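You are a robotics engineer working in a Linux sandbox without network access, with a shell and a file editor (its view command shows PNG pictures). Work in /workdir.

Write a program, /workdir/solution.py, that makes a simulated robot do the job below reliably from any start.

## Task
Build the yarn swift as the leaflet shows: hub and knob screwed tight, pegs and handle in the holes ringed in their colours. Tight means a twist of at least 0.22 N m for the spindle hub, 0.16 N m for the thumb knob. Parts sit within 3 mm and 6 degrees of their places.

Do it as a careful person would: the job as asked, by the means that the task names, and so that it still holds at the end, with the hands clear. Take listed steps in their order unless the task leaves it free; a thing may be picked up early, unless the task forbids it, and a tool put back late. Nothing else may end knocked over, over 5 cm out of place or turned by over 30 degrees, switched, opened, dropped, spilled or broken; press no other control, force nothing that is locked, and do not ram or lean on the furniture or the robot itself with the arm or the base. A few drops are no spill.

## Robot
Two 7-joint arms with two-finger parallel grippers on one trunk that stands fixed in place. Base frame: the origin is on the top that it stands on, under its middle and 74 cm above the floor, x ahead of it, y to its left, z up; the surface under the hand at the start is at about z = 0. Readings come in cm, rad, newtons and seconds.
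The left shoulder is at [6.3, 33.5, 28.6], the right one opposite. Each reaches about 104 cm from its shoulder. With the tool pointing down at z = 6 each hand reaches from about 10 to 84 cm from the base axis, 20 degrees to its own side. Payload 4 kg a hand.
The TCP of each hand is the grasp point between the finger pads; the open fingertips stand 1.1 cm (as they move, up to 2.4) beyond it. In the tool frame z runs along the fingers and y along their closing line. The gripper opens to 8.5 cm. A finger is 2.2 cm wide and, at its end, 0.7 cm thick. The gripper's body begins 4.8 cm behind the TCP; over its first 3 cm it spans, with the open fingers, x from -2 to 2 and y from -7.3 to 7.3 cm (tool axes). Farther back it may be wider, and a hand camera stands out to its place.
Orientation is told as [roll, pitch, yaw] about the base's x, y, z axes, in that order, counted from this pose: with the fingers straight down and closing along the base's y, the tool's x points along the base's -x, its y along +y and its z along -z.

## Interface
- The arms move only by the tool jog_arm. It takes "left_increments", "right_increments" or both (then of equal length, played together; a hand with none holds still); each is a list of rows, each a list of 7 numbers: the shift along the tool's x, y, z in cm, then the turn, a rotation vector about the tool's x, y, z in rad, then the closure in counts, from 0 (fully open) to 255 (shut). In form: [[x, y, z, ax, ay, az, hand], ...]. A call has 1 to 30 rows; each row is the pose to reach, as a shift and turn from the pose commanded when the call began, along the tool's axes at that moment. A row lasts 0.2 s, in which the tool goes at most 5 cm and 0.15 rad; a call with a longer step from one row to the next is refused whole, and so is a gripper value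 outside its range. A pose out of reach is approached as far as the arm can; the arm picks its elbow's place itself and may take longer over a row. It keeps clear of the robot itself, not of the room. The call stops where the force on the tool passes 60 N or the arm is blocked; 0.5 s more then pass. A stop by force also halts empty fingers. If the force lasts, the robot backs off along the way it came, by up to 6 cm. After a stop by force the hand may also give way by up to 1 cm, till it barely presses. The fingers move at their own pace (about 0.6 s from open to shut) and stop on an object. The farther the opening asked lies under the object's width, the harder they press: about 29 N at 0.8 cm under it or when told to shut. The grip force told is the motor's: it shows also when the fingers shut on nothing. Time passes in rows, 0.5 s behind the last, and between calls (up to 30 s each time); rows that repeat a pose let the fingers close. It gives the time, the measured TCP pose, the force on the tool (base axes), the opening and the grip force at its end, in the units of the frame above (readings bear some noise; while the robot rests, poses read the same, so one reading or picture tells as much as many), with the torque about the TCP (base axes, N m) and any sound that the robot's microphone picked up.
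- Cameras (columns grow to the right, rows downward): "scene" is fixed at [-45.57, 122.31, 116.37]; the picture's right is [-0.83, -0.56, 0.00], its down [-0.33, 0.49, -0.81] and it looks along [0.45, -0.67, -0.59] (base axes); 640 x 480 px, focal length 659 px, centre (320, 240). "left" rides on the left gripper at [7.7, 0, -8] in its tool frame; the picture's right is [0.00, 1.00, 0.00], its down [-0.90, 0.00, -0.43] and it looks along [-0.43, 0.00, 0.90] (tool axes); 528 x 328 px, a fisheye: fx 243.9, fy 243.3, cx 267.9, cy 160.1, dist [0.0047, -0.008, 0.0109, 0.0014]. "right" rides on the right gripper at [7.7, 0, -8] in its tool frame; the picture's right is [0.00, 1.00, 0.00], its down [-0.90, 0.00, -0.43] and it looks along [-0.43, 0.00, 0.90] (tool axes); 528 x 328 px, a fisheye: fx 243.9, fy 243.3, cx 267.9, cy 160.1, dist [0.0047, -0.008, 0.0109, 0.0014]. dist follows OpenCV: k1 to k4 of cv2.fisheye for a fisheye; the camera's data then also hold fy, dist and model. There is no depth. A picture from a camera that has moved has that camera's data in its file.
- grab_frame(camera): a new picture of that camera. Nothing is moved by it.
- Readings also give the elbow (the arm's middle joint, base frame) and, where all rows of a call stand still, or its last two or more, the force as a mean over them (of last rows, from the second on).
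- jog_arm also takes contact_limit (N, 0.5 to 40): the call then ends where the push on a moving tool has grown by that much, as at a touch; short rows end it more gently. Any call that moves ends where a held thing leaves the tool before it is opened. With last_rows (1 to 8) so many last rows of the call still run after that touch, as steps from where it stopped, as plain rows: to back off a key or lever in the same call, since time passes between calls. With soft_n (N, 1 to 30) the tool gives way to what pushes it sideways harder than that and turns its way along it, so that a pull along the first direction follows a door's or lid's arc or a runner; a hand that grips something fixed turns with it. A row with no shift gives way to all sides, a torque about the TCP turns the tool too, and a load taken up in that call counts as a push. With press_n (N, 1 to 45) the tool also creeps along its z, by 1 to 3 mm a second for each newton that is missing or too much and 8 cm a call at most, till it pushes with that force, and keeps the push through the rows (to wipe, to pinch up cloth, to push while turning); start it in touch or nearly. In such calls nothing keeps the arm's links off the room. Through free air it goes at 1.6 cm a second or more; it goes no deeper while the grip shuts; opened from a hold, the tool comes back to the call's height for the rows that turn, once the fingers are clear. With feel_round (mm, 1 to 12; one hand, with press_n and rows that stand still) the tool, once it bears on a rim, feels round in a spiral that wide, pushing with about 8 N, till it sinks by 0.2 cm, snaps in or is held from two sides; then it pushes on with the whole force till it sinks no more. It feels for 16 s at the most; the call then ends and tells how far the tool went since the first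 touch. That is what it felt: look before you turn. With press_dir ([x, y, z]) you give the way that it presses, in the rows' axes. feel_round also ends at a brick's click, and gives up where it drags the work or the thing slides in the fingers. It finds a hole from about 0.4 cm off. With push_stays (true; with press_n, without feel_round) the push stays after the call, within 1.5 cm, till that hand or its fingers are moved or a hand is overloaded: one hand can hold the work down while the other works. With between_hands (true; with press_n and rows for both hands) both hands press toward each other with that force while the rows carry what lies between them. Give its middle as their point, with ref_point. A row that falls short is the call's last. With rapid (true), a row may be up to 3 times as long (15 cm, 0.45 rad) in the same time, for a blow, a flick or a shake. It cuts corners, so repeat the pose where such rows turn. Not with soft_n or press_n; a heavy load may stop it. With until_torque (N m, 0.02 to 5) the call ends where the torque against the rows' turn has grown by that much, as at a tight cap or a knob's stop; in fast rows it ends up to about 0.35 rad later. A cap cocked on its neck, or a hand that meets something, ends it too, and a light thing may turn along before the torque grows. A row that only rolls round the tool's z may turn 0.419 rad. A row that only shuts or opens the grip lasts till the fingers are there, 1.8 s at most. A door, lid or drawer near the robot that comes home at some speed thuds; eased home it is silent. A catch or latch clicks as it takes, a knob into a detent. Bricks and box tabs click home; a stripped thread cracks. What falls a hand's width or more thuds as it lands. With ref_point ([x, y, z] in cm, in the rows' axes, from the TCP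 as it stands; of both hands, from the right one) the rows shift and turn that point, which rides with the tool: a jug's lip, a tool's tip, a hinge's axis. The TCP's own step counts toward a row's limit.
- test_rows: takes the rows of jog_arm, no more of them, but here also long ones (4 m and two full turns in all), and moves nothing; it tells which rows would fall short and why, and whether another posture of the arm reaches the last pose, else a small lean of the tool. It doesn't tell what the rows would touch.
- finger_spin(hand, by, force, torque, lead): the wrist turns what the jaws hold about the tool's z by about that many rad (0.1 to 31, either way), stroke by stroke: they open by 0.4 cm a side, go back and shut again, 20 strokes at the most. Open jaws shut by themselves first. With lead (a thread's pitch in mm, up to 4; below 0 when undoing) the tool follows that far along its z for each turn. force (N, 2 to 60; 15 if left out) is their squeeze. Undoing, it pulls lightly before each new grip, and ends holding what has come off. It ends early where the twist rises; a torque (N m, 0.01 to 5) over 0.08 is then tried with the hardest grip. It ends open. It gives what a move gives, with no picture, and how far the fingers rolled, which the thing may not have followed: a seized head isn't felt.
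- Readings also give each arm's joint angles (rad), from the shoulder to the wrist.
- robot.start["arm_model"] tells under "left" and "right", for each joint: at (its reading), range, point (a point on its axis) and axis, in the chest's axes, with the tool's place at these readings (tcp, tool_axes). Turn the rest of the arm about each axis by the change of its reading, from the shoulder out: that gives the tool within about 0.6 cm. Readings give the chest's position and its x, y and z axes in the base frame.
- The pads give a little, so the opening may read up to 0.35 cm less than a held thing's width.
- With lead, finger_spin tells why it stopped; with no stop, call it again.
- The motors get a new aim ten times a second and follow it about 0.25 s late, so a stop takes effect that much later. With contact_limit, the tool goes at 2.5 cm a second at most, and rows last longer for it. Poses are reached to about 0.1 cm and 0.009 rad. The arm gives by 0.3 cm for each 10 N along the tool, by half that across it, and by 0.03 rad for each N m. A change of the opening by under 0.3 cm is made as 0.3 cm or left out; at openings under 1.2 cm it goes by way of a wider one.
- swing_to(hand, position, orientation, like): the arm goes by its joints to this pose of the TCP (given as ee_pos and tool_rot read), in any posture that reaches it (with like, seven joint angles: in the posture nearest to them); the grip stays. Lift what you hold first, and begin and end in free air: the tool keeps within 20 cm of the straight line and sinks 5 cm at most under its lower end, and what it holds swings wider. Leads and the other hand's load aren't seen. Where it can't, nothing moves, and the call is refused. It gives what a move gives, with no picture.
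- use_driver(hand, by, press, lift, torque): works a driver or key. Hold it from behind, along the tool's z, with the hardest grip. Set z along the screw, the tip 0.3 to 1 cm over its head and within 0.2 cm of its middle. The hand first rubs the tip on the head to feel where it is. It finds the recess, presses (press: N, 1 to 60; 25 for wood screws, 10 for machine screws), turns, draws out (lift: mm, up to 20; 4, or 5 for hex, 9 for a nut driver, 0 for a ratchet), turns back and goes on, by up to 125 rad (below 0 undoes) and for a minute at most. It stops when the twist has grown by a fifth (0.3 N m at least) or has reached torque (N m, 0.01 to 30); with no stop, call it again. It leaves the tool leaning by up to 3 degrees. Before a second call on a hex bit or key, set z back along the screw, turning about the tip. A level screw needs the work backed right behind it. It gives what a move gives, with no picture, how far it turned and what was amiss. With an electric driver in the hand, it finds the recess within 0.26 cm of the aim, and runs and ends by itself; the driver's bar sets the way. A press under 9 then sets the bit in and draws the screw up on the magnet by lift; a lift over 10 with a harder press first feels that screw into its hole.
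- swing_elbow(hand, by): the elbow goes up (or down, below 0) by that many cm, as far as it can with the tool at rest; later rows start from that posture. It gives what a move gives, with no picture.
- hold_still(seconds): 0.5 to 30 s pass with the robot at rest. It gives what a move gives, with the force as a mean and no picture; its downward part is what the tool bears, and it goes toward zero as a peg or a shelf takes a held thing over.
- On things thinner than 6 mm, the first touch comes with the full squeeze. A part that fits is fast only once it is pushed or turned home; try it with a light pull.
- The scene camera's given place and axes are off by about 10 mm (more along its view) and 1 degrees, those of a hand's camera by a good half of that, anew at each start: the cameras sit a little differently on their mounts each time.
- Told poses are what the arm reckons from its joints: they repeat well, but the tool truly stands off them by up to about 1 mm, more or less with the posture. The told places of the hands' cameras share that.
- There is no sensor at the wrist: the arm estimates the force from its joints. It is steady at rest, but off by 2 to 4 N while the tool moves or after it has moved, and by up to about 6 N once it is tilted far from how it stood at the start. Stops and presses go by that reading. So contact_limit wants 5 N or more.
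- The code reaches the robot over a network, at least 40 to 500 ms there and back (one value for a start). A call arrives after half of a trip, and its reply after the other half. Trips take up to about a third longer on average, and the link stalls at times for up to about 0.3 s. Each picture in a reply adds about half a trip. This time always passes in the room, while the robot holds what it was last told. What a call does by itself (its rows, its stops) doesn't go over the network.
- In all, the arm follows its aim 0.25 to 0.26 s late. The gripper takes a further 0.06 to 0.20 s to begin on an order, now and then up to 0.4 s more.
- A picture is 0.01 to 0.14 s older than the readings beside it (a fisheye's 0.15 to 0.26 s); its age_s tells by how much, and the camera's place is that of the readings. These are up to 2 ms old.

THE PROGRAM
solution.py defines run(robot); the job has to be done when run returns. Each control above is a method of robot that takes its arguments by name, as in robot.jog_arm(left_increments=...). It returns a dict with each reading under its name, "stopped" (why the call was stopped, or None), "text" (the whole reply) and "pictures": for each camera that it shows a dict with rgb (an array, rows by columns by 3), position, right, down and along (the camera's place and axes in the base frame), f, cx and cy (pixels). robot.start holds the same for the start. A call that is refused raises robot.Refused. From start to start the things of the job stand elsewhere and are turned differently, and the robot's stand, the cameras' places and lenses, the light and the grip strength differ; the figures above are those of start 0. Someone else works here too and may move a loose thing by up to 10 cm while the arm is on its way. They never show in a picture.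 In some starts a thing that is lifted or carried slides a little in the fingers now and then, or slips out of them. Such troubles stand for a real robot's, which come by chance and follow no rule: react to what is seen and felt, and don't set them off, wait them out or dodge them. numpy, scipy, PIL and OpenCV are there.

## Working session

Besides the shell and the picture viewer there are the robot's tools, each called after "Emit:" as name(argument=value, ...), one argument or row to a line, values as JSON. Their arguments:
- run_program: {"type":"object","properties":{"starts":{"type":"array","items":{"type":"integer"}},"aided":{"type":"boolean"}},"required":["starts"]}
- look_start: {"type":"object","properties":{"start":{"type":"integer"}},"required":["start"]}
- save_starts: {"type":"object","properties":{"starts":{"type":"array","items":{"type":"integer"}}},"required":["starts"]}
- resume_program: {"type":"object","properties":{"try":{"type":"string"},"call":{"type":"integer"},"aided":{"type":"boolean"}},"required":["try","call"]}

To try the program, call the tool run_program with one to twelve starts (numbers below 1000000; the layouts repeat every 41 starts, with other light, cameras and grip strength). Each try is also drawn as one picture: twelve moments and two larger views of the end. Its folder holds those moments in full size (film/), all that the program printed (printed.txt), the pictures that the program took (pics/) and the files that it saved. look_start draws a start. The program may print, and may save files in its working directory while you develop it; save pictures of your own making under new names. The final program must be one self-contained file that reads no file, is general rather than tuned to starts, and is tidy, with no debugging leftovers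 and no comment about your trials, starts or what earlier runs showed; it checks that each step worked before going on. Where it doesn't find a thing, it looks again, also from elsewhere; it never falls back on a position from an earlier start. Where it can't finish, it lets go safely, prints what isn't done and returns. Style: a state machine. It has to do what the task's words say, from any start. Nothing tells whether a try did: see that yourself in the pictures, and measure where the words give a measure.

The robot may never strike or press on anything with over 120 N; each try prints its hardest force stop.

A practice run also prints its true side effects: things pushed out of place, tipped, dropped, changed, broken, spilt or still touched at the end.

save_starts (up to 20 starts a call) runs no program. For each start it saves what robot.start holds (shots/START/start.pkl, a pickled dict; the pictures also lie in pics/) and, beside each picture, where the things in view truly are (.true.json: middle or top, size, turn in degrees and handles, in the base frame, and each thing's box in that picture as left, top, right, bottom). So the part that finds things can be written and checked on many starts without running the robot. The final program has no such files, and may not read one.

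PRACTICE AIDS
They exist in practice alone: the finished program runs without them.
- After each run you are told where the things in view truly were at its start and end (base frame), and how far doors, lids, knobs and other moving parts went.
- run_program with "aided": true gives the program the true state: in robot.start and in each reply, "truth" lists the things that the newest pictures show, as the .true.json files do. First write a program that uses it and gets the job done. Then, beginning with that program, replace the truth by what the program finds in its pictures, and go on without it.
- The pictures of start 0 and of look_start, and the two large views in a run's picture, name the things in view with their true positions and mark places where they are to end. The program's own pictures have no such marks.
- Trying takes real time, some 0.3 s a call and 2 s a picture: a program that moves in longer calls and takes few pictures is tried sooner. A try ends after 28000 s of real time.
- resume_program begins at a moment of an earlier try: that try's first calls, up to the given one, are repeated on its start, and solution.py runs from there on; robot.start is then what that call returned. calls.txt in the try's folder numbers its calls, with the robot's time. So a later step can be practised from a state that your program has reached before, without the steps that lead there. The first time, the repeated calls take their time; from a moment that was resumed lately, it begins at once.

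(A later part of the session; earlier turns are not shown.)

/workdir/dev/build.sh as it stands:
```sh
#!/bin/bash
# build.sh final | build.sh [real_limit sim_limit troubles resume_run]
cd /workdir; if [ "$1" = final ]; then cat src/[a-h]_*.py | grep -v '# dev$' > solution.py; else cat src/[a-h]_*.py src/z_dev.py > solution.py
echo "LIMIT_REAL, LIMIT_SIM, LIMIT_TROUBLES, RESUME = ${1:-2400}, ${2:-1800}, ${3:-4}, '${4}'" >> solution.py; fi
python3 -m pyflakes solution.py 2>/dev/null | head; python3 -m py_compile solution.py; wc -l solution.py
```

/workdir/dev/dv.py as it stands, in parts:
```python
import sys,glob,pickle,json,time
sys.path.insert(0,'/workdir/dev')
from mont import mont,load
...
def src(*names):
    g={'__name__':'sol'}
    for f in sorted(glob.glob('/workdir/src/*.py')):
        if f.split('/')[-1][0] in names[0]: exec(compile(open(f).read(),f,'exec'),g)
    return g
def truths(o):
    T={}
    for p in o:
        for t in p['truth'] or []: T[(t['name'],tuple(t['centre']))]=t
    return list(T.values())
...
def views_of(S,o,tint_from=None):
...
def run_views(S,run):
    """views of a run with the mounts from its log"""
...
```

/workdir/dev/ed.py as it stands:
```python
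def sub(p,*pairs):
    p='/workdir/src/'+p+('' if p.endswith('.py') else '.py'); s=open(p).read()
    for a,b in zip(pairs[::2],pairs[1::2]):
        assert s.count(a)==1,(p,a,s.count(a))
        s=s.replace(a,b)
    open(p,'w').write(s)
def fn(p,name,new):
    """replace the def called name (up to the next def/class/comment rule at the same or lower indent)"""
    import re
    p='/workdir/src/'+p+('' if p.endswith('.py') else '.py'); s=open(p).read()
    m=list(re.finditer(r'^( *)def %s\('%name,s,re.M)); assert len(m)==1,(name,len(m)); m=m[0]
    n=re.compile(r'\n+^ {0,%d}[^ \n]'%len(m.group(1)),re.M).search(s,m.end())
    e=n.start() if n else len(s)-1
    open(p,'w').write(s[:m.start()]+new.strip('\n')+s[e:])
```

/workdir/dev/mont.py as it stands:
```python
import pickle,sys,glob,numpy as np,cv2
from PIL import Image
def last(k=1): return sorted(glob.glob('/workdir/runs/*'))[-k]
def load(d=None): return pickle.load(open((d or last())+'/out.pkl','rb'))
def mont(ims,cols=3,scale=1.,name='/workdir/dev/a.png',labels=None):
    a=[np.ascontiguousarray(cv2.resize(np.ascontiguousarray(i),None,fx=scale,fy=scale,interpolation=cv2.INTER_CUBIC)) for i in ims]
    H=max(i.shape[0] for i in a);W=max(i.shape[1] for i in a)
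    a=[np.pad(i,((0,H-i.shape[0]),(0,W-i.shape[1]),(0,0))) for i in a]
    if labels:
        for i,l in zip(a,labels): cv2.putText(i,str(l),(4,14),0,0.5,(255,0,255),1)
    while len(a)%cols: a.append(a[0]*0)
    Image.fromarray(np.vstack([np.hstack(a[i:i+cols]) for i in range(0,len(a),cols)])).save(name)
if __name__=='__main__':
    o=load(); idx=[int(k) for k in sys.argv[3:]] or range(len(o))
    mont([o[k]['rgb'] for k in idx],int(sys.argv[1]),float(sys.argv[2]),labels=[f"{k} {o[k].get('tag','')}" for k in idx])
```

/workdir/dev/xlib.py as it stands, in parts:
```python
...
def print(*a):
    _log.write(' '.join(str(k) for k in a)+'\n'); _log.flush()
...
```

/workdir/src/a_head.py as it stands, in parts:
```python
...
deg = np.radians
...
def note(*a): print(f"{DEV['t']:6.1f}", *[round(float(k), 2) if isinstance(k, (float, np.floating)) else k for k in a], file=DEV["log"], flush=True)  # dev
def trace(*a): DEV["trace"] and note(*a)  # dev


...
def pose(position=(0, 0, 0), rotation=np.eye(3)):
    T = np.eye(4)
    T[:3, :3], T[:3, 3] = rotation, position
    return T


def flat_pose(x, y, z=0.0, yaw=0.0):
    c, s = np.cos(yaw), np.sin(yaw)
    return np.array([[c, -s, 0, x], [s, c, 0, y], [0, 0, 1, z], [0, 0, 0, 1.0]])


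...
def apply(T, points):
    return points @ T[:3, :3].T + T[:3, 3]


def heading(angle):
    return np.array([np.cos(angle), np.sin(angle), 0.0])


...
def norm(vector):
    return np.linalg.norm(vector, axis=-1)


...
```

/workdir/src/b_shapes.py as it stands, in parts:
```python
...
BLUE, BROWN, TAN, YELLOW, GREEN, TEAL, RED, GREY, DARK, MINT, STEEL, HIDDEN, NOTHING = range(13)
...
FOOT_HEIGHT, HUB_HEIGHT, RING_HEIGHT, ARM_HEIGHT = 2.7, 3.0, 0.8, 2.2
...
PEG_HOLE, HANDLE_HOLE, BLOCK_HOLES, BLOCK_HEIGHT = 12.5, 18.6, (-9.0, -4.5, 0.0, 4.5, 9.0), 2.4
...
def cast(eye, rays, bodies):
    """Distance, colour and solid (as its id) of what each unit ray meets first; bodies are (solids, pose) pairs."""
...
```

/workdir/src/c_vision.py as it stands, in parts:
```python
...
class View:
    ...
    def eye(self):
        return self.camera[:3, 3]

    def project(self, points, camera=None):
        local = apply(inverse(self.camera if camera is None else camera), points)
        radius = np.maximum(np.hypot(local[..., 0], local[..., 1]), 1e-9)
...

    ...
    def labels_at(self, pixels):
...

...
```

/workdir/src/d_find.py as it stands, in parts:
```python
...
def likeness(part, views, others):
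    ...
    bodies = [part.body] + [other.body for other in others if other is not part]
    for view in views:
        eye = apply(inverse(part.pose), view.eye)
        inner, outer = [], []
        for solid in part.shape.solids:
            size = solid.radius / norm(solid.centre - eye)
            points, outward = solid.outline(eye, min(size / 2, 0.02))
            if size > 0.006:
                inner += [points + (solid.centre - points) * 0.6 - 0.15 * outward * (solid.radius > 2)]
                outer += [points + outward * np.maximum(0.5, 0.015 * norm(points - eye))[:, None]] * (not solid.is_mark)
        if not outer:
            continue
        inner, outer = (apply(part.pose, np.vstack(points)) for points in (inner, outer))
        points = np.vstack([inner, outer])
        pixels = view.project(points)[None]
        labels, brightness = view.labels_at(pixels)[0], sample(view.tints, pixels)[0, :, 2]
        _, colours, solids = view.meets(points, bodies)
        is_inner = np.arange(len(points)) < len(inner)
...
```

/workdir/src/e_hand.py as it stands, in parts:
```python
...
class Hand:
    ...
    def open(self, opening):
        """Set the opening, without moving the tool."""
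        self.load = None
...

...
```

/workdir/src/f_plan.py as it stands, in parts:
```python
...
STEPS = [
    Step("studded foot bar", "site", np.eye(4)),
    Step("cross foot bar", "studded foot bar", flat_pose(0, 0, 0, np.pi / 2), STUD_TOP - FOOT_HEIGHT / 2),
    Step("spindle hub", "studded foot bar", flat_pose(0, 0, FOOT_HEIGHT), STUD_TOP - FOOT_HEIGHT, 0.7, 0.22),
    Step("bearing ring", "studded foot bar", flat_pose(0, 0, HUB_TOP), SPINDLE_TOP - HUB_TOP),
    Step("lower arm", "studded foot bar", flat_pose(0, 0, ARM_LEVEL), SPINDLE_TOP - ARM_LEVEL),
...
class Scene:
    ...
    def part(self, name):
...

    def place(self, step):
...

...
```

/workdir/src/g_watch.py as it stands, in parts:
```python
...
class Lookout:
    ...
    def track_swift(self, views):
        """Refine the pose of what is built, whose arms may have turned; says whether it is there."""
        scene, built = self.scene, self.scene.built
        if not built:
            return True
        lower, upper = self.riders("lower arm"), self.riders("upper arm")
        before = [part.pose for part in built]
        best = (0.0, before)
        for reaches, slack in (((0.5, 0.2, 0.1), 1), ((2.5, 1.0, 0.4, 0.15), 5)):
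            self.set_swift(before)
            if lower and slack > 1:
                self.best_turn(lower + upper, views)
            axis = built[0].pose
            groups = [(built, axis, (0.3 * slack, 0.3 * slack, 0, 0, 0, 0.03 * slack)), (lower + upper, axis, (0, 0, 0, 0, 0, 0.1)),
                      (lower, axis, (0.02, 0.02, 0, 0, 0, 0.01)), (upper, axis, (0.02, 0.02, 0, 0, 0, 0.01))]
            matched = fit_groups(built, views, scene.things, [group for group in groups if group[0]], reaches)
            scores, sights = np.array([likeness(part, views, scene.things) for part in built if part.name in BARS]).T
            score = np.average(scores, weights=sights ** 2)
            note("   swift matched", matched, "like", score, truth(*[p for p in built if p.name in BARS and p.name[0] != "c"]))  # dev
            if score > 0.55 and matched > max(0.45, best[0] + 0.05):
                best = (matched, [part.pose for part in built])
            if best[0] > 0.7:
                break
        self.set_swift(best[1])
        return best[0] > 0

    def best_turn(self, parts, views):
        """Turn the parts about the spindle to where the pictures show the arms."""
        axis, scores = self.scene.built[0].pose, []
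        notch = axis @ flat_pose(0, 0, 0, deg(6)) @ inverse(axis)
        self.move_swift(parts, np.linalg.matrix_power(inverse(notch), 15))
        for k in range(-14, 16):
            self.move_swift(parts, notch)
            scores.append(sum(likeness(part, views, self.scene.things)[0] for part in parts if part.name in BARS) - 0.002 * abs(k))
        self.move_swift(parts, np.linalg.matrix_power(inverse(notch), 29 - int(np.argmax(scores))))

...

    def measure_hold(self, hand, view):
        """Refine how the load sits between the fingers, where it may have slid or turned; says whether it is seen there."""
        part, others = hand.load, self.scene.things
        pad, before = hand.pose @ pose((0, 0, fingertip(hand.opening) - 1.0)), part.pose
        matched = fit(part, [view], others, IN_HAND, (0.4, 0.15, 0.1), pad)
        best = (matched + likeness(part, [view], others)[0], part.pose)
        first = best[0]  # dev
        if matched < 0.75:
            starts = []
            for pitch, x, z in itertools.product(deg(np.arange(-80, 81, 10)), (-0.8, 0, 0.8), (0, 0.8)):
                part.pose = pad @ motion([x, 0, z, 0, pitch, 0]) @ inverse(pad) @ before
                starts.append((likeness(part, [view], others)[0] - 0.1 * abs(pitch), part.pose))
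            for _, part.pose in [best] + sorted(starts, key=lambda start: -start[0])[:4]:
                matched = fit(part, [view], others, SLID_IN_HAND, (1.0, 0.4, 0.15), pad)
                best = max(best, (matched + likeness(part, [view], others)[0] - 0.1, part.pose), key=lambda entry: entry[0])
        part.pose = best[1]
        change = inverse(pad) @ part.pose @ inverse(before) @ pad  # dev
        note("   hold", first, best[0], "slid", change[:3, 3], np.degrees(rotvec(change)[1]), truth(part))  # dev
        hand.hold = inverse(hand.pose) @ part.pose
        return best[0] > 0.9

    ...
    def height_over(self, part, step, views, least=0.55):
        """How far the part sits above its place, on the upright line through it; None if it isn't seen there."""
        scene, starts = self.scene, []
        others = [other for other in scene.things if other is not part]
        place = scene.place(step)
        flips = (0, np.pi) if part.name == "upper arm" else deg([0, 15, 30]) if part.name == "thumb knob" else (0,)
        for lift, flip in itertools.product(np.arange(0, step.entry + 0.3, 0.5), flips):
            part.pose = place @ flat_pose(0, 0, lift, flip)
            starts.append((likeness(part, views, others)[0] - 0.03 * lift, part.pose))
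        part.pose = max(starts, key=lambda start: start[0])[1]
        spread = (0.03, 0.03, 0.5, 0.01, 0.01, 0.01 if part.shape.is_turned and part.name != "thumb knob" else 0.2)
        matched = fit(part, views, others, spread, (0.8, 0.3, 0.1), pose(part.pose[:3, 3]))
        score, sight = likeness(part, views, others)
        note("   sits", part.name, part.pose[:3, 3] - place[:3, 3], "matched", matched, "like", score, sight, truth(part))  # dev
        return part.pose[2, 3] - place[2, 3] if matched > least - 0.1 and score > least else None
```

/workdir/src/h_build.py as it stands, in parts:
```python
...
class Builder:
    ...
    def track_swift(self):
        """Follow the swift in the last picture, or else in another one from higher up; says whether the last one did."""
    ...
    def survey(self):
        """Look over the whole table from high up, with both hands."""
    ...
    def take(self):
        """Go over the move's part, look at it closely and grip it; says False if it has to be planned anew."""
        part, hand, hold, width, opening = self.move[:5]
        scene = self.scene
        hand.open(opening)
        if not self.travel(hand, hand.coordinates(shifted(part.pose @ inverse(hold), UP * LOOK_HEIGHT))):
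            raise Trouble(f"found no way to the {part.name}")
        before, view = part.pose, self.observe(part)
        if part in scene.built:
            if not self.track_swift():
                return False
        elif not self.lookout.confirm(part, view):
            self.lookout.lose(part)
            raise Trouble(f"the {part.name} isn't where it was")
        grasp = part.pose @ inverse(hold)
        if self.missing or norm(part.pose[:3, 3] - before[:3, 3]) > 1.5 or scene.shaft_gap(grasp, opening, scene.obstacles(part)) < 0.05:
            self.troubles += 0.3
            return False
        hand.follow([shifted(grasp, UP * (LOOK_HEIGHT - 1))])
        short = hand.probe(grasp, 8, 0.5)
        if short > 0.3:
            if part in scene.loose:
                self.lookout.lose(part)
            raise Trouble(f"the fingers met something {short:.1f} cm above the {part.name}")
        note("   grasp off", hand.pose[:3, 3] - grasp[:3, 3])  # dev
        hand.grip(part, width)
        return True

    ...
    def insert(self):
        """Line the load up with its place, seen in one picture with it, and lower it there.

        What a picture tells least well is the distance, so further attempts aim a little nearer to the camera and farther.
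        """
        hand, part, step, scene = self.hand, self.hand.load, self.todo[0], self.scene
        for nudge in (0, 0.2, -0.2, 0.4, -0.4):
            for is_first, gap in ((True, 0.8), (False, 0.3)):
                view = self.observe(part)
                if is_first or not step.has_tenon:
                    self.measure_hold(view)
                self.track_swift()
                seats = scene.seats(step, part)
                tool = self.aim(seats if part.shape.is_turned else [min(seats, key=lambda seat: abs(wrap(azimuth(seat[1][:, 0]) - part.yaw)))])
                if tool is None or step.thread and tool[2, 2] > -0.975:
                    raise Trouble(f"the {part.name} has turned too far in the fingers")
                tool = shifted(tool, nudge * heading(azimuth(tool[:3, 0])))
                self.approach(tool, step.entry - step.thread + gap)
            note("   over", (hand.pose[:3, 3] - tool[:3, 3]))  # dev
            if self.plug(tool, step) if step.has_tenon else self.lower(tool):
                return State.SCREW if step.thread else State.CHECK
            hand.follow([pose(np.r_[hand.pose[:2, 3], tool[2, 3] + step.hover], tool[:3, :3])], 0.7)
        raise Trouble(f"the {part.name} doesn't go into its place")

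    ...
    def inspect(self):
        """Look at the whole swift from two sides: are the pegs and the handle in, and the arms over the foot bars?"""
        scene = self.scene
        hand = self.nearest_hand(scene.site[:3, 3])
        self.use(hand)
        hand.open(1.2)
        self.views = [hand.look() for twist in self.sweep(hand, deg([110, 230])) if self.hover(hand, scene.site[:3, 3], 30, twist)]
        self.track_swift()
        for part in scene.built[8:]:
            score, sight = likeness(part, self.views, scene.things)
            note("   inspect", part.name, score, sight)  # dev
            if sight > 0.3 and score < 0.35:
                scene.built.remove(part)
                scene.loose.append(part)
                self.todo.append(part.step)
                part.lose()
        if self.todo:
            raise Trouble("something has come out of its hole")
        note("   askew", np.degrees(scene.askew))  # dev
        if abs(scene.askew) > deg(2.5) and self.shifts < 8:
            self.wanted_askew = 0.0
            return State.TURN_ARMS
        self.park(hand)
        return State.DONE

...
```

```bash
cd /workdir/dev; cp -r ../src /tmp/src_old; cat > /tmp/e.py <<'EOF'
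import sys; sys.path.insert(0,'/workdir/dev')
from ed import *
sub('d_find','''                inner += [points + (solid.centre - points) * 0.6 - 0.15 * outward * (solid.radius > 2)]
''','''                inwards = 2 / np.maximum(solid.high - solid.low, 2 / 0.6)
                inner += [points + (solid.centre - points) * inwards - 0.15 * outward * (solid.radius > 2)]
''')
sub('g_watch','''            if score > 0.55 and matched > max(0.45, best[0] + 0.05):''','''            if (score > 0.55 or matched > 0.85) and matched > max(0.45, best[0] + 0.05):''',
'- 0.002 * abs(k))','- 0.015 * abs(k))',
'''        flips = (0, np.pi) if part.name == "upper arm" else deg([0, 15, 30]) if part.name == "thumb knob" else (0,)
''','''        is_reversed = part.pose is not None and not part.shape.is_turned and part.pose[:3, 0] @ place[:3, 0] < 0
        flips = deg([0, 15, 30]) if part.name == "thumb knob" else (np.pi * is_reversed,)
''',
'''    def measure_hold(self, hand, view):''','''    def find_crank(self, views):
        """Reverse the upper arm if the pictures show its red ring at the other end, or none at this one."""
        arm, evidence = self.scene.part("upper arm"), 0.0
        ring = np.array([heading(angle) * 0.9 + (0, 0, ARM_HEIGHT) for angle in deg(np.arange(0, 360, 30))])
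        for view, end in itertools.product(views, (1, -1)):
            points = apply(arm.pose, ring + (end * HANDLE_HOLE, 0, 0))
            labels = view.labels_at(view.project(points)[None])[0]
            distance = norm(points - view.eye)
            first_met = cast(view.eye, (points - view.eye) / distance[:, None], [part.body for part in self.scene.things])[0]
            in_sight = (labels != HIDDEN) & (first_met > distance - 0.3) & (view.eye[2] - points[:, 2] > 0.45 * distance)
            evidence += end * np.sum((labels[in_sight] == RED) - 0.3)
            trace("      crank end", end, in_sight.sum(), (labels[in_sight] == RED).sum(), distance.mean())  # dev
        note("   crank", evidence)  # dev
        if evidence < -1.5:
            arm.pose = arm.pose @ flat_pose(0, 0, 0, np.pi)

    def measure_hold(self, hand, view):''')
sub('h_build','for nudge in (0, 0.2, -0.2, 0.4, -0.4):','for nudge in (0, 0.15, -0.15, 0.3, -0.3):',
'''                self.track_swift()
                seats =''','''                self.track_swift()
                if is_first and part.name == "winding handle":
                    self.lookout.find_crank(self.views)
                seats =''',
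'''                self.todo.append(part.step)
''','''                self.todo.append(min(STEPS[8:], key=lambda step: norm((scene.place(step) - part.pose)[:3, 3])))
''')
EOF
python3 /tmp/e.py; cat > t20.py <<'EOF'
"""find_crank on the pictures of runs"""
from dv import *
S=src('abcdefg'); import io
for run in sys.argv[1:]:
    o,H,at=run_views(S,run); out=[]
    for p in o[14:]:
        P=[S['Part'](n,T) for n,T in p['parts']]; arm=[q for q in P if q.name=='upper arm']
        if not arm or not 6<arm[0].pose[2,3]<7: continue
        sc=type('X',(),{'things':P,'part':lambda s,n:arm[0]})()
        v=at(p['t'])[-1]; res=[]
        for k in range(2):
            L=io.StringIO(); S['DEV']['log']=L; S['DEV']['trace']=True; T=arm[0].pose
            S['Lookout'](sc).find_crank([v]); arm[0].pose=T@S['flat_pose'](0,0,0,np.pi)
            ls=[l.split() for l in L.getvalue().strip().split('\n')]; res.append(ls[-1][-1])
            if k==0: det=' '.join('%s/%s@%.0f'%(l[-2],l[-3],float(l[-1])) for l in ls[:2])
        if float(res[0]) or float(res[1]): out.append('%.0f: %s [%s]'%(p['t'],res[0],det))
    print(run,' | '.join(out))
EOF
export OMP_NUM_THREADS=1; nproc; for r in 029_start1 029_start5 029_start7 029_start9 029_start14 029_start19 029_start23; do python3 t20.py $r > /tmp/o_$r.txt 2>&1 & done; wait; cat /tmp/o_029*.txt | cut -c1-900
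```

```text
1
029_start1 600: 3.6 [0/0@18 0/12@30] | 654: 12.0 [12/12@23 0/12@29] | 656: 10.8 [12/12@22 0/8@28] | 828: 2.1 [3/3@19 0/0@28] | 834: 2.1 [3/3@19 0/0@28] | 842: 9.0 [9/12@22 0/12@26] | 850: 8.0 [8/12@24 0/12@24] | 857: 7.0 [7/12@24 0/12@24] | 860: 7.0 [7/12@29 0/12@28] | 886: 5.4 [9/12@29 0/0@37] | 889: 3.4 [7/12@27 0/0@36] | 892: 3.3 [6/9@26 0/0@35] | 895: 0.4 [4/12@30 0/0@38] | 914: 3.0 [0/0@22 0/10@36] | 923: 3.6 [0/0@24 0/12@37] | 928: 3.6 [0/0@34 0/12@26] | 932: 1.2 [0/0@35 0/4@32] | 936: 3.6 [0/0@45 0/12@30] | 956: 6.4 [10/12@20 0/0@44] | 958: 8.4 [12/12@16 0/0@43] | 962: 8.4 [12/12@14 0/0@42] | 965: 8.4 [12/12@21 0/0@45] | 992: 1.5 [0/0@31 0/5@26] | 1011: 8.4 [12/12@21 0/0@49] | 1013: 7.0 [10/10@17 0/0@48] | 1016: 4.9 [7/7@16 0/0@48] | 1019: 4.2 [6/6@22 0/0@50] | 1024: 6.8 [5/6@35 0/12@38] | 1029: 5.8 [4/5@34 0/11@40]
029_start14 542: 3.6 [0/0@21 0/12@27] | 569: 3.5 [5/5@20 0/0@29] | 570: 2.8 [4/4@19 0/0@29] | 578: 4.9 [7/7@22 0/0@31] | 583: 3.6 [0/0@45 0/12@12] | 594: 3.5 [5/5@20 0/0@29] | 596: 2.8 [4/4@19 0/0@29] | 767: 1.6 [4/8@20 0/0@26] | 775: -0.6 [0/12@23 0/10@24] | 785: 3.0 [3/12@27 0/12@28] | 796: 2.1 [0/0@57 0/7@30] | 811: 8.4 [12/12@26 0/0@36] | 820: 7.4 [11/12@28 0/0@36] | 827: 3.6 [0/0@58 0/12@28] | 840: 2.8 [4/4@26 0/0@36] | 849: 2.8 [4/4@27 0/0@36] | 871: 8.4 [12/12@17 0/0@44] | 873: 8.4 [12/12@14 0/0@43] | 877: 8.4 [12/12@12 0/0@42] | 880: 8.4 [12/12@19 0/0@45] | 900: 2.1 [0/0@27 0/7@23] | 909: 2.1 [0/0@28 0/7@24] | 914: 2.7 [0/0@39 0/9@20] | 928: 8.4 [12/12@19 0/0@49] | 931: 6.3 [9/9@16 0/0@47] | 933: 9.3 [12/12@24 0/3@51] | 937: 0.9 [3/7@15 0/0@47] | 940: 8.4 [12/12@19 0/0@49] | 942: 6.3 [9/9@16 0/0@48] | 945: 8.7 [12/12@24 0/1@51] | 949: 3.9 [6/7@15 0/0@47] | 952: 8.4 [12/12@19 0/0@
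029_start19 676: -0.6 [3/12@27 0/0@21] | 705: 9.0 [9/12@24 0/12@26] | 707: 8.5 [10/12@23 0/7@26] | 715: 10.0 [10/12@25 0/12@28] | 746: 3.0 [3/12@27 0/12@23] | 748: 4.0 [4/12@26 0/12@22] | 949: 1.4 [2/2@19 0/0@27] | 958: 3.2 [5/12@21 0/6@25] | 1006: -3.6 [0/12@32 0/0@21] | 1024: 1.1 [2/3@23 0/0@45] | 1037: 4.4 [8/12@29 0/0@25] | 1040: 4.4 [8/12@27 0/0@23] | 1044: 3.4 [7/12@26 0/0@22] | 1047: 5.4 [9/12@30 0/0@27] | 1064: 3.6 [0/0@35 0/12@32] | 1067: 3.6 [0/0@33 0/12@30] | 1071: 3.6 [0/0@32 0/12@29] | 1074: 3.6 [0/0@36 0/12@33] | 1080: 2.4 [6/12@26 0/0@45] | 1090: 10.8 [12/12@22 0/8@37] | 1093: 8.4 [12/12@19 0/0@35] | 1097: 8.4 [12/12@17 0/0@34] | 1101: 12.0 [12/12@23 0/12@38] | 1120: 1.2 [0/8@41 0/12@20] | 1122: 3.6 [0/0@39 0/12@17] | 1126: 3.6 [0/0@39 0/12@15] | 1129: 1.2 [0/8@42 0/12@22] | 1150: 8.4 [12/12@21 0/0@47] | 1152: 5.6 [8/8@17 0/0@45] | 1156: 4.2 [6/6@16 0/0@45] | 1160: 4.2 [6/
029_start23 571: 1.4 [5/12@27 0/0@21] | 594: 0.4 [4/12@30 0/0@18] | 613: -3.6 [0/12@31 0/0@20] | 631: 0.4 [4/12@30 0/0@18] | 861: 4.0 [4/12@30 0/12@23] | 880: 3.6 [0/0@35 0/12@27] | 882: 1.8 [0/0@33 0/6@25] | 890: 1.0 [1/12@36 0/12@28] | 916: -0.6 [3/12@34 0/0@24] | 919: 0.4 [4/12@32 0/0@21] | 926: 1.4 [5/12@35 0/0@25] | 947: 5.6 [8/8@23 0/0@32] | 949: 4.2 [6/6@21 0/0@29] | 953: 2.1 [3/3@19 0/0@28] | 957: 2.9 [5/7@25 0/0@32] | 978: 3.6 [0/0@43 0/12@20] | 981: 3.6 [0/0@41 0/12@16] | 985: 3.6 [0/0@40 0/12@15] | 988: 3.6 [0/0@43 0/12@21] | 994: 3.9 [6/7@24 0/0@31] | 1004: 8.4 [12/12@20 0/0@36] | 1007: 6.3 [9/9@17 0/0@34] | 1011: 4.9 [7/7@15 0/0@33] | 1015: 4.2 [6/6@21 0/0@37] | 1019: 3.5 [2/7@38 0/12@35] | 1024: 4.8 [3/6@39 0/12@34]
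029_start5 562: 0.4 [4/12@28 0/0@21] | 604: -2.1 [0/7@31 0/0@19] | 624: -4.1 [0/12@21 2/5@28] | 627: -2.9 [0/6@20 2/3@27] | 776: -0.4 [0/4@21 1/6@25] | 786: -1.0 [0/12@24 1/12@23] | 842: -3.6 [0/12@32 0/0@21] | 864: -3.6 [0/12@32 0/0@23] | 866: -3.6 [0/12@30 0/0@21] | 875: -3.6 [0/12@33 0/0@24] | 882: 0.6 [0/0@60 0/2@28] | 896: -3.0 [0/12@34 3/12@32] | 899: 2.0 [0/2@32 1/12@30] | 907: -3.1 [0/9@35 4/12@33] | 920: 1.2 [0/0@57 0/4@30] | 938: -3.6 [0/12@19 0/0@43] | 941: -3.6 [0/12@16 0/0@42] | 945: -3.6 [0/12@14 0/0@41] | 949: -3.6 [0/12@21 0/0@44] | 971: -0.9 [0/0@32 3/7@23] | 974: -3.5 [0/0@29 5/5@20] | 978: -0.7 [0/0@29 1/1@19] | 982: -4.9 [0/0@33 7/7@25] | 1008: -3.6 [0/12@19 0/0@32] | 1011: -2.7 [0/9@16 0/0@31] | 1015: -2.1 [0/7@15 0/0@30] | 1019: -3.6 [0/12@19 0/0@32] | 1022: -2.7 [0/9@16 0/0@30] | 1026: -2.1 [0/7@15 0/0@30] | 1029: -3.6 [0/12@19 0/0@32] | 1032: -3.3 [0/11@16 0/0@31]
029_start7 616: 3.6 [0/0@21 0/12@28] | 625: 4.2 [6/6@20 0/0@54] | 641: 4.2 [6/6@20 0/0@54] | 649: 4.4 [8/12@29 0/0@59] | 654: 2.1 [3/3@34 0/0@59] | 659: 5.4 [9/12@29 0/0@49] | 706: -1.3 [2/11@32 0/0@20] | 727: 6.3 [9/9@21 0/0@29] | 730: 5.6 [8/8@20 0/0@29] | 917: 1.5 [3/6@19 0/1@27] | 926: 4.0 [4/12@22 0/12@25] | 935: 3.0 [3/12@22 0/12@25] | 939: 4.0 [4/12@26 0/12@29] | 945: 3.6 [0/0@46 0/12@15] | 958: 8.0 [8/12@27 0/12@27] | 961: 2.1 [3/3@24 0/0@24] | 970: 11.0 [11/12@28 0/12@28] | 990: 1.0 [1/12@35 0/12@32] | 1001: 2.0 [2/12@35 0/12@33] | 1007: 3.6 [0/0@46 0/12@17] | 1022: 12.0 [12/12@21 0/12@37] | 1025: 8.4 [12/12@18 0/0@36] | 1030: 8.4 [12/12@17 0/0@35] | 1034: 12.0 [12/12@23 0/12@38] | 1040: 3.6 [0/0@44 0/12@18] | 1052: 3.6 [0/0@42 0/12@20] | 1055: 3.6 [0/0@40 0/12@16] | 1059: 3.6 [0/0@39 0/12@15] | 1063: 3.6 [0/0@42 0/12@21] | 1080: 5.4 [9/12@23 0/0@37] | 1092: 6.4 [10/12@19 0/0@37
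029_start9 567: 3.6 [0/0@29 0/12@21] | 569: 2.4 [0/0@28 0/8@20] | 576: 3.6 [0/0@30 0/12@22] | 592: 6.0 [6/12@28 0/12@22] | 594: 6.0 [6/12@27 0/12@21] | 754: 0.6 [0/0@27 0/2@19] | 779: -1.6 [2/12@32 0/0@21] | 792: 3.6 [0/0@55 0/12@22] | 822: 3.6 [0/0@57 0/12@24] | 835: 3.4 [7/12@27 0/0@35] | 837: 2.8 [4/4@24 0/0@33] | 844: 5.4 [9/12@28 0/0@36] | 850: 3.6 [0/0@59 0/12@27] | 866: 8.4 [12/12@19 0/0@43] | 868: 8.4 [12/12@15 0/0@41] | 872: 8.4 [12/12@13 0/0@41] | 875: 8.4 [12/12@20 0/0@43] | 882: 3.6 [0/0@60 0/12@29] | 902: 1.5 [0/0@32 0/5@24] | 920: 8.4 [12/12@19 0/0@47] | 922: 6.3 [9/9@16 0/0@46] | 926: 4.9 [7/7@14 0/0@46] | 929: 4.9 [7/7@21 0/0@48] | 938: 6.5 [5/7@37 0/12@34]
```

```bash
cd /workdir/dev; cat > /tmp/e.py <<'EOF'
import sys; sys.path.insert(0,'/workdir/dev')
from ed import *
sub('g_watch','''(first_met > distance - 0.3) & (view.eye[2] - points[:, 2] > 0.45 * distance)''','''(first_met > distance - 0.3) & (distance < 25)''')
EOF
python3 /tmp/e.py; unset OMP_NUM_THREADS; nproc; free -g | head -2; cat > t21.py <<'EOF'
"""survey regression: t21.py srcdir runs..."""
from dv import *
import io
S={'__name__':'sol'}
for f in sorted(glob.glob(sys.argv[1]+'/[a-h]_*.py')): exec(compile(open(f).read(),f,'exec'),S)
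for run in sys.argv[2:]:
    o=load('/workdir/runs/'+run)[:6]; k=int(run.split('start')[1])%41
    class R: start=pickle.load(open(f'/workdir/shots/{k}/start.pkl','rb'))
    b=S['Builder'](R); V,H=views_of(S,o); V=[]
    for p in o:
        h=b.hands[p['hand']=='right']; h.readings.update(p['st']); h.told_mount=H[p['hand']].told_mount; V.append(S['View'](p,h))
    L=io.StringIO(); S['DEV']['log']=L; t0=time.time(); b.lookout.survey(V); T=truths(o); out=[]; worst=0
    for p in [b.scene.block]+b.scene.loose:
        c=[t for t in T if t['name']==p.name]
        if p.pose is None: out.append('MISS '+p.name); continue
        if not c: out.append('notruth '+p.name); continue
        t=min(c,key=lambda t:np.linalg.norm(p.middle-t['centre'])); d=np.linalg.norm((p.middle-t['centre'])[:2]); worst=max(worst,d)
        if d>1.0 or (t['tilt']>45)==p.upright: out.append('BAD %s %.1f'%(p.name,d))
        if p.name=='upper arm': out.append('yaw%.0f'%np.degrees(S['wrap'](p.yaw-np.radians(t['yaw']))))
    print(run,'%.0fs'%(time.time()-t0),'worst %.2f'%worst,out,flush=True)
EOF
export OMP_NUM_THREADS=1; RUNS="017_start11 017_start13 017_start15 017_start2 017_start20 017_start22 017_start23 017_start24 017_start3 017_start4 017_start7 017_start8 018_start0 018_start12 018_start28 029_start1 029_start14 029_start19 029_start2 029_start23 029_start5 029_start7 029_start9"; (timeout 550 python3 t21.py /workdir/src $RUNS > /tmp/new.txt 2>&1 &  timeout 550 python3 t21.py /tmp/src_old $RUNS > /tmp/old.txt 2>&1; wait); paste /tmp/old.txt /tmp/new.txt
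```

```text
2
               total        used        free      shared  buff/cache   available
Mem:               3           0           3           0           0           3
017_start11 8s worst 0.17 ['yaw0', 'MISS bearing ring']	017_start11 8s worst 0.17 ['yaw0', 'MISS bearing ring']
017_start13 8s worst 0.40 ['yaw-0']	017_start13 8s worst 0.40 ['yaw-0']
017_start15 9s worst 0.39 ['yaw0']	017_start15 8s worst 0.39 ['yaw0']
017_start2 8s worst 0.12 ['yaw-0']	017_start2 8s worst 0.11 ['yaw-0']
017_start20 8s worst 0.25 ['yaw-0']	017_start20 8s worst 0.26 ['yaw-0']
017_start22 8s worst 5.20 ['BAD spindle hub 5.2', 'yaw1']	017_start22 8s worst 0.41 ['yaw1']
017_start23 8s worst 0.50 ['yaw0']	017_start23 8s worst 2.46 ['BAD spindle hub 2.5', 'yaw0']
017_start24 8s worst 0.42 ['yaw0']	017_start24 8s worst 0.77 ['yaw0']
017_start3 8s worst 0.20 ['yaw-0']	017_start3 8s worst 0.20 ['yaw-0']
017_start4 8s worst 0.21 ['yaw-0']	017_start4 8s worst 0.21 ['yaw-0']
017_start7 8s worst 0.16 ['yaw-0']	017_start7 8s worst 0.16 ['yaw-0']
017_start8 8s worst 0.31 ['yaw0']	017_start8 8s worst 0.30 ['yaw0']
018_start0 8s worst 0.19 ['yaw0']	018_start0 8s worst 0.19 ['yaw0']
018_start12 8s worst 0.25 ['yaw0']	018_start12 8s worst 0.24 ['yaw0']
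018_start28 8s worst 0.22 ['yaw-0']	018_start28 8s worst 0.21 ['yaw-0']
029_start1 9s worst 0.39 ['notruth peg block', 'yaw0']	029_start1 9s worst 0.39 ['notruth peg block', 'yaw0']
029_start14 8s worst 0.28 ['notruth peg block', 'yaw0']	029_start14 8s worst 0.28 ['notruth peg block', 'yaw0']
029_start19 8s worst 0.35 ['yaw0']	029_start19 8s worst 0.35 ['yaw0']
029_start2 8s worst 0.12 ['notruth peg block', 'yaw-0']	029_start2 8s worst 0.12 ['notruth peg block', 'yaw-0']
029_start23 8s worst 0.46 ['yaw0']	029_start23 8s worst 0.46 ['yaw0']
029_start5 8s worst 0.18 ['yaw-0']	029_start5 8s worst 0.18 ['yaw-0']
029_start7 8s worst 0.16 ['yaw-0']	029_start7 7s worst 0.16 ['yaw-0']
029_start9 9s worst 0.23 ['notruth peg block', 'yaw-0']	029_start9 8s worst 0.23 ['notruth peg block', 'yaw-0']
```

```bash
cd /workdir/dev; export OMP_NUM_THREADS=1; sed -e "s/S\['DEV'\]\['log'\]=L;/S['DEV']['log']=sys.stdout; S['DEV']['trace']=True; S['DEV']['truth']=truths(o);/" t21.py > /tmp/t21t.py; cp /tmp/t21t.py t21t.py; python3 t21t.py /workdir/src 017_start23 2>&1 | grep -i "hub"; python3 t21t.py /tmp/src_old 017_start22 2>&1 | grep -i hub;  python3 t21t.py /workdir/src 017_start11 2>&1 | grep -i "ring"
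```

```text
   0.0     spindle hub 1.0 [ 9.35 43.49  4.  ] 1.0 0.66 0.44
   0.0     spindle hub 0.0 [11.34 40.27  1.77] -59.0 0.63 0.43
   0.0     spindle hub 0.0 [ 8.3  40.86  1.77] -126.0 0.58 0.43
   0.0     spindle hub 0.0 [ 7.83 41.33  1.77] -141.0 0.58 0.45
   0.0 find spindle hub [ 9.35 43.49  4.  ] [spindle [-2.45 -0.21  2.2 ]  tilt 0.0/90]
017_start23 8s worst 2.46 ['BAD spindle hub 2.5', 'yaw0']
   0.0     spindle hub 1.0 [18.54 53.11  4.  ] 0.0 0.52 0.54
   0.0     spindle hub 0.0 [16.93 54.89  1.77] 129.0 0.74 0.69
   0.0     spindle hub 0.0 [16.5  54.54  1.77] 141.0 0.73 0.6
   0.0     spindle hub 0.0 [15.94 53.81  1.77] 162.0 0.73 0.36
   0.0 find spindle hub [16.93 54.89  1.77] [spindle [-3.57  3.79 -0.03]  tilt 90.0/90]
017_start22 8s worst 5.20 ['BAD spindle hub 5.2', 'yaw1']
   0.0     bearing ring 1.0 [47.46 52.37  0.4 ] 1.0 0.95 0.98
   0.0     bearing ring 1.0 [19.5 56.5  0.4] 0.0 0.0 0.0
   0.0 find bearing ring [47.46 52.37  0.4 ] [bearing [-0.14 -0.03  0.  ]  tilt 0.0/0]
   0.0     bearing ring 1.0 [19.5 56.5  0.4] 0.0 0.0 0.0
   0.0     bearing ring 0.0 [20.5  55.    1.54] 160.0 0.0 0.0
   0.0     bearing ring 0.0 [20.5  55.    1.54] 175.0 0.0 0.0
   0.0     bearing ring 0.0 [20.5  55.    1.54] -170.0 0.0 0.0
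   0.0 find bearing ring False 
017_start11 8s worst 0.17 ['yaw0', 'MISS bearing ring']
```

```bash
cd /workdir/dev; export OMP_NUM_THREADS=1; (python3 ps.py n 1 2 5 6 8 10 11 > /tmp/a.txt 2>&1 & python3 ps.py n 1 4 13 14 16 17 18 > /tmp/b.txt 2>&1; wait); cat /tmp/a.txt /tmp/b.txt; cd ..; dev/build.sh 3300 1700 7
```

```text
2 OK  587s/12 spind> spind>  
5 OK  602s/11 spind> spind>  
6 OK  592s/9 spind>  
8 OK  587s/10 spind>  
10 OK  604s/11 spind> spind>  
11 OK  619s/13 spind> spind>  
4 OK  558s/11 spind> upper> SLID  
13 OK  624s/12 thumb> spind> spind>  
14 OK  583s/9 spind>  
16 OK  594s/9 spind>  
17 OK  651s/13 spind> spind> windi>  
18 OK  593s/10 spind>  
2409 solution.py
```

```bash
cd /workdir/dev; export OMP_NUM_THREADS=1; rm -rf /tmp/srcsnap; nohup sh -c 'python3 ps.py n 1 > /tmp/ps_n1.txt 2>&1; python3 ps.py vs 1 > /tmp/ps_vs1.txt 2>&1; python3 ps.py m 1 > /tmp/ps_m1.txt 2>&1; python3 ps.py vs 2 > /tmp/ps_vs2.txt 2>&1; python3 ps.py mvs 3 > /tmp/ps_mvs3.txt 2>&1; python3 ps.py vs 4 > /tmp/ps_vs4.txt 2>&1' > /dev/null 2>&1 &
echo started
```

```text
started
```

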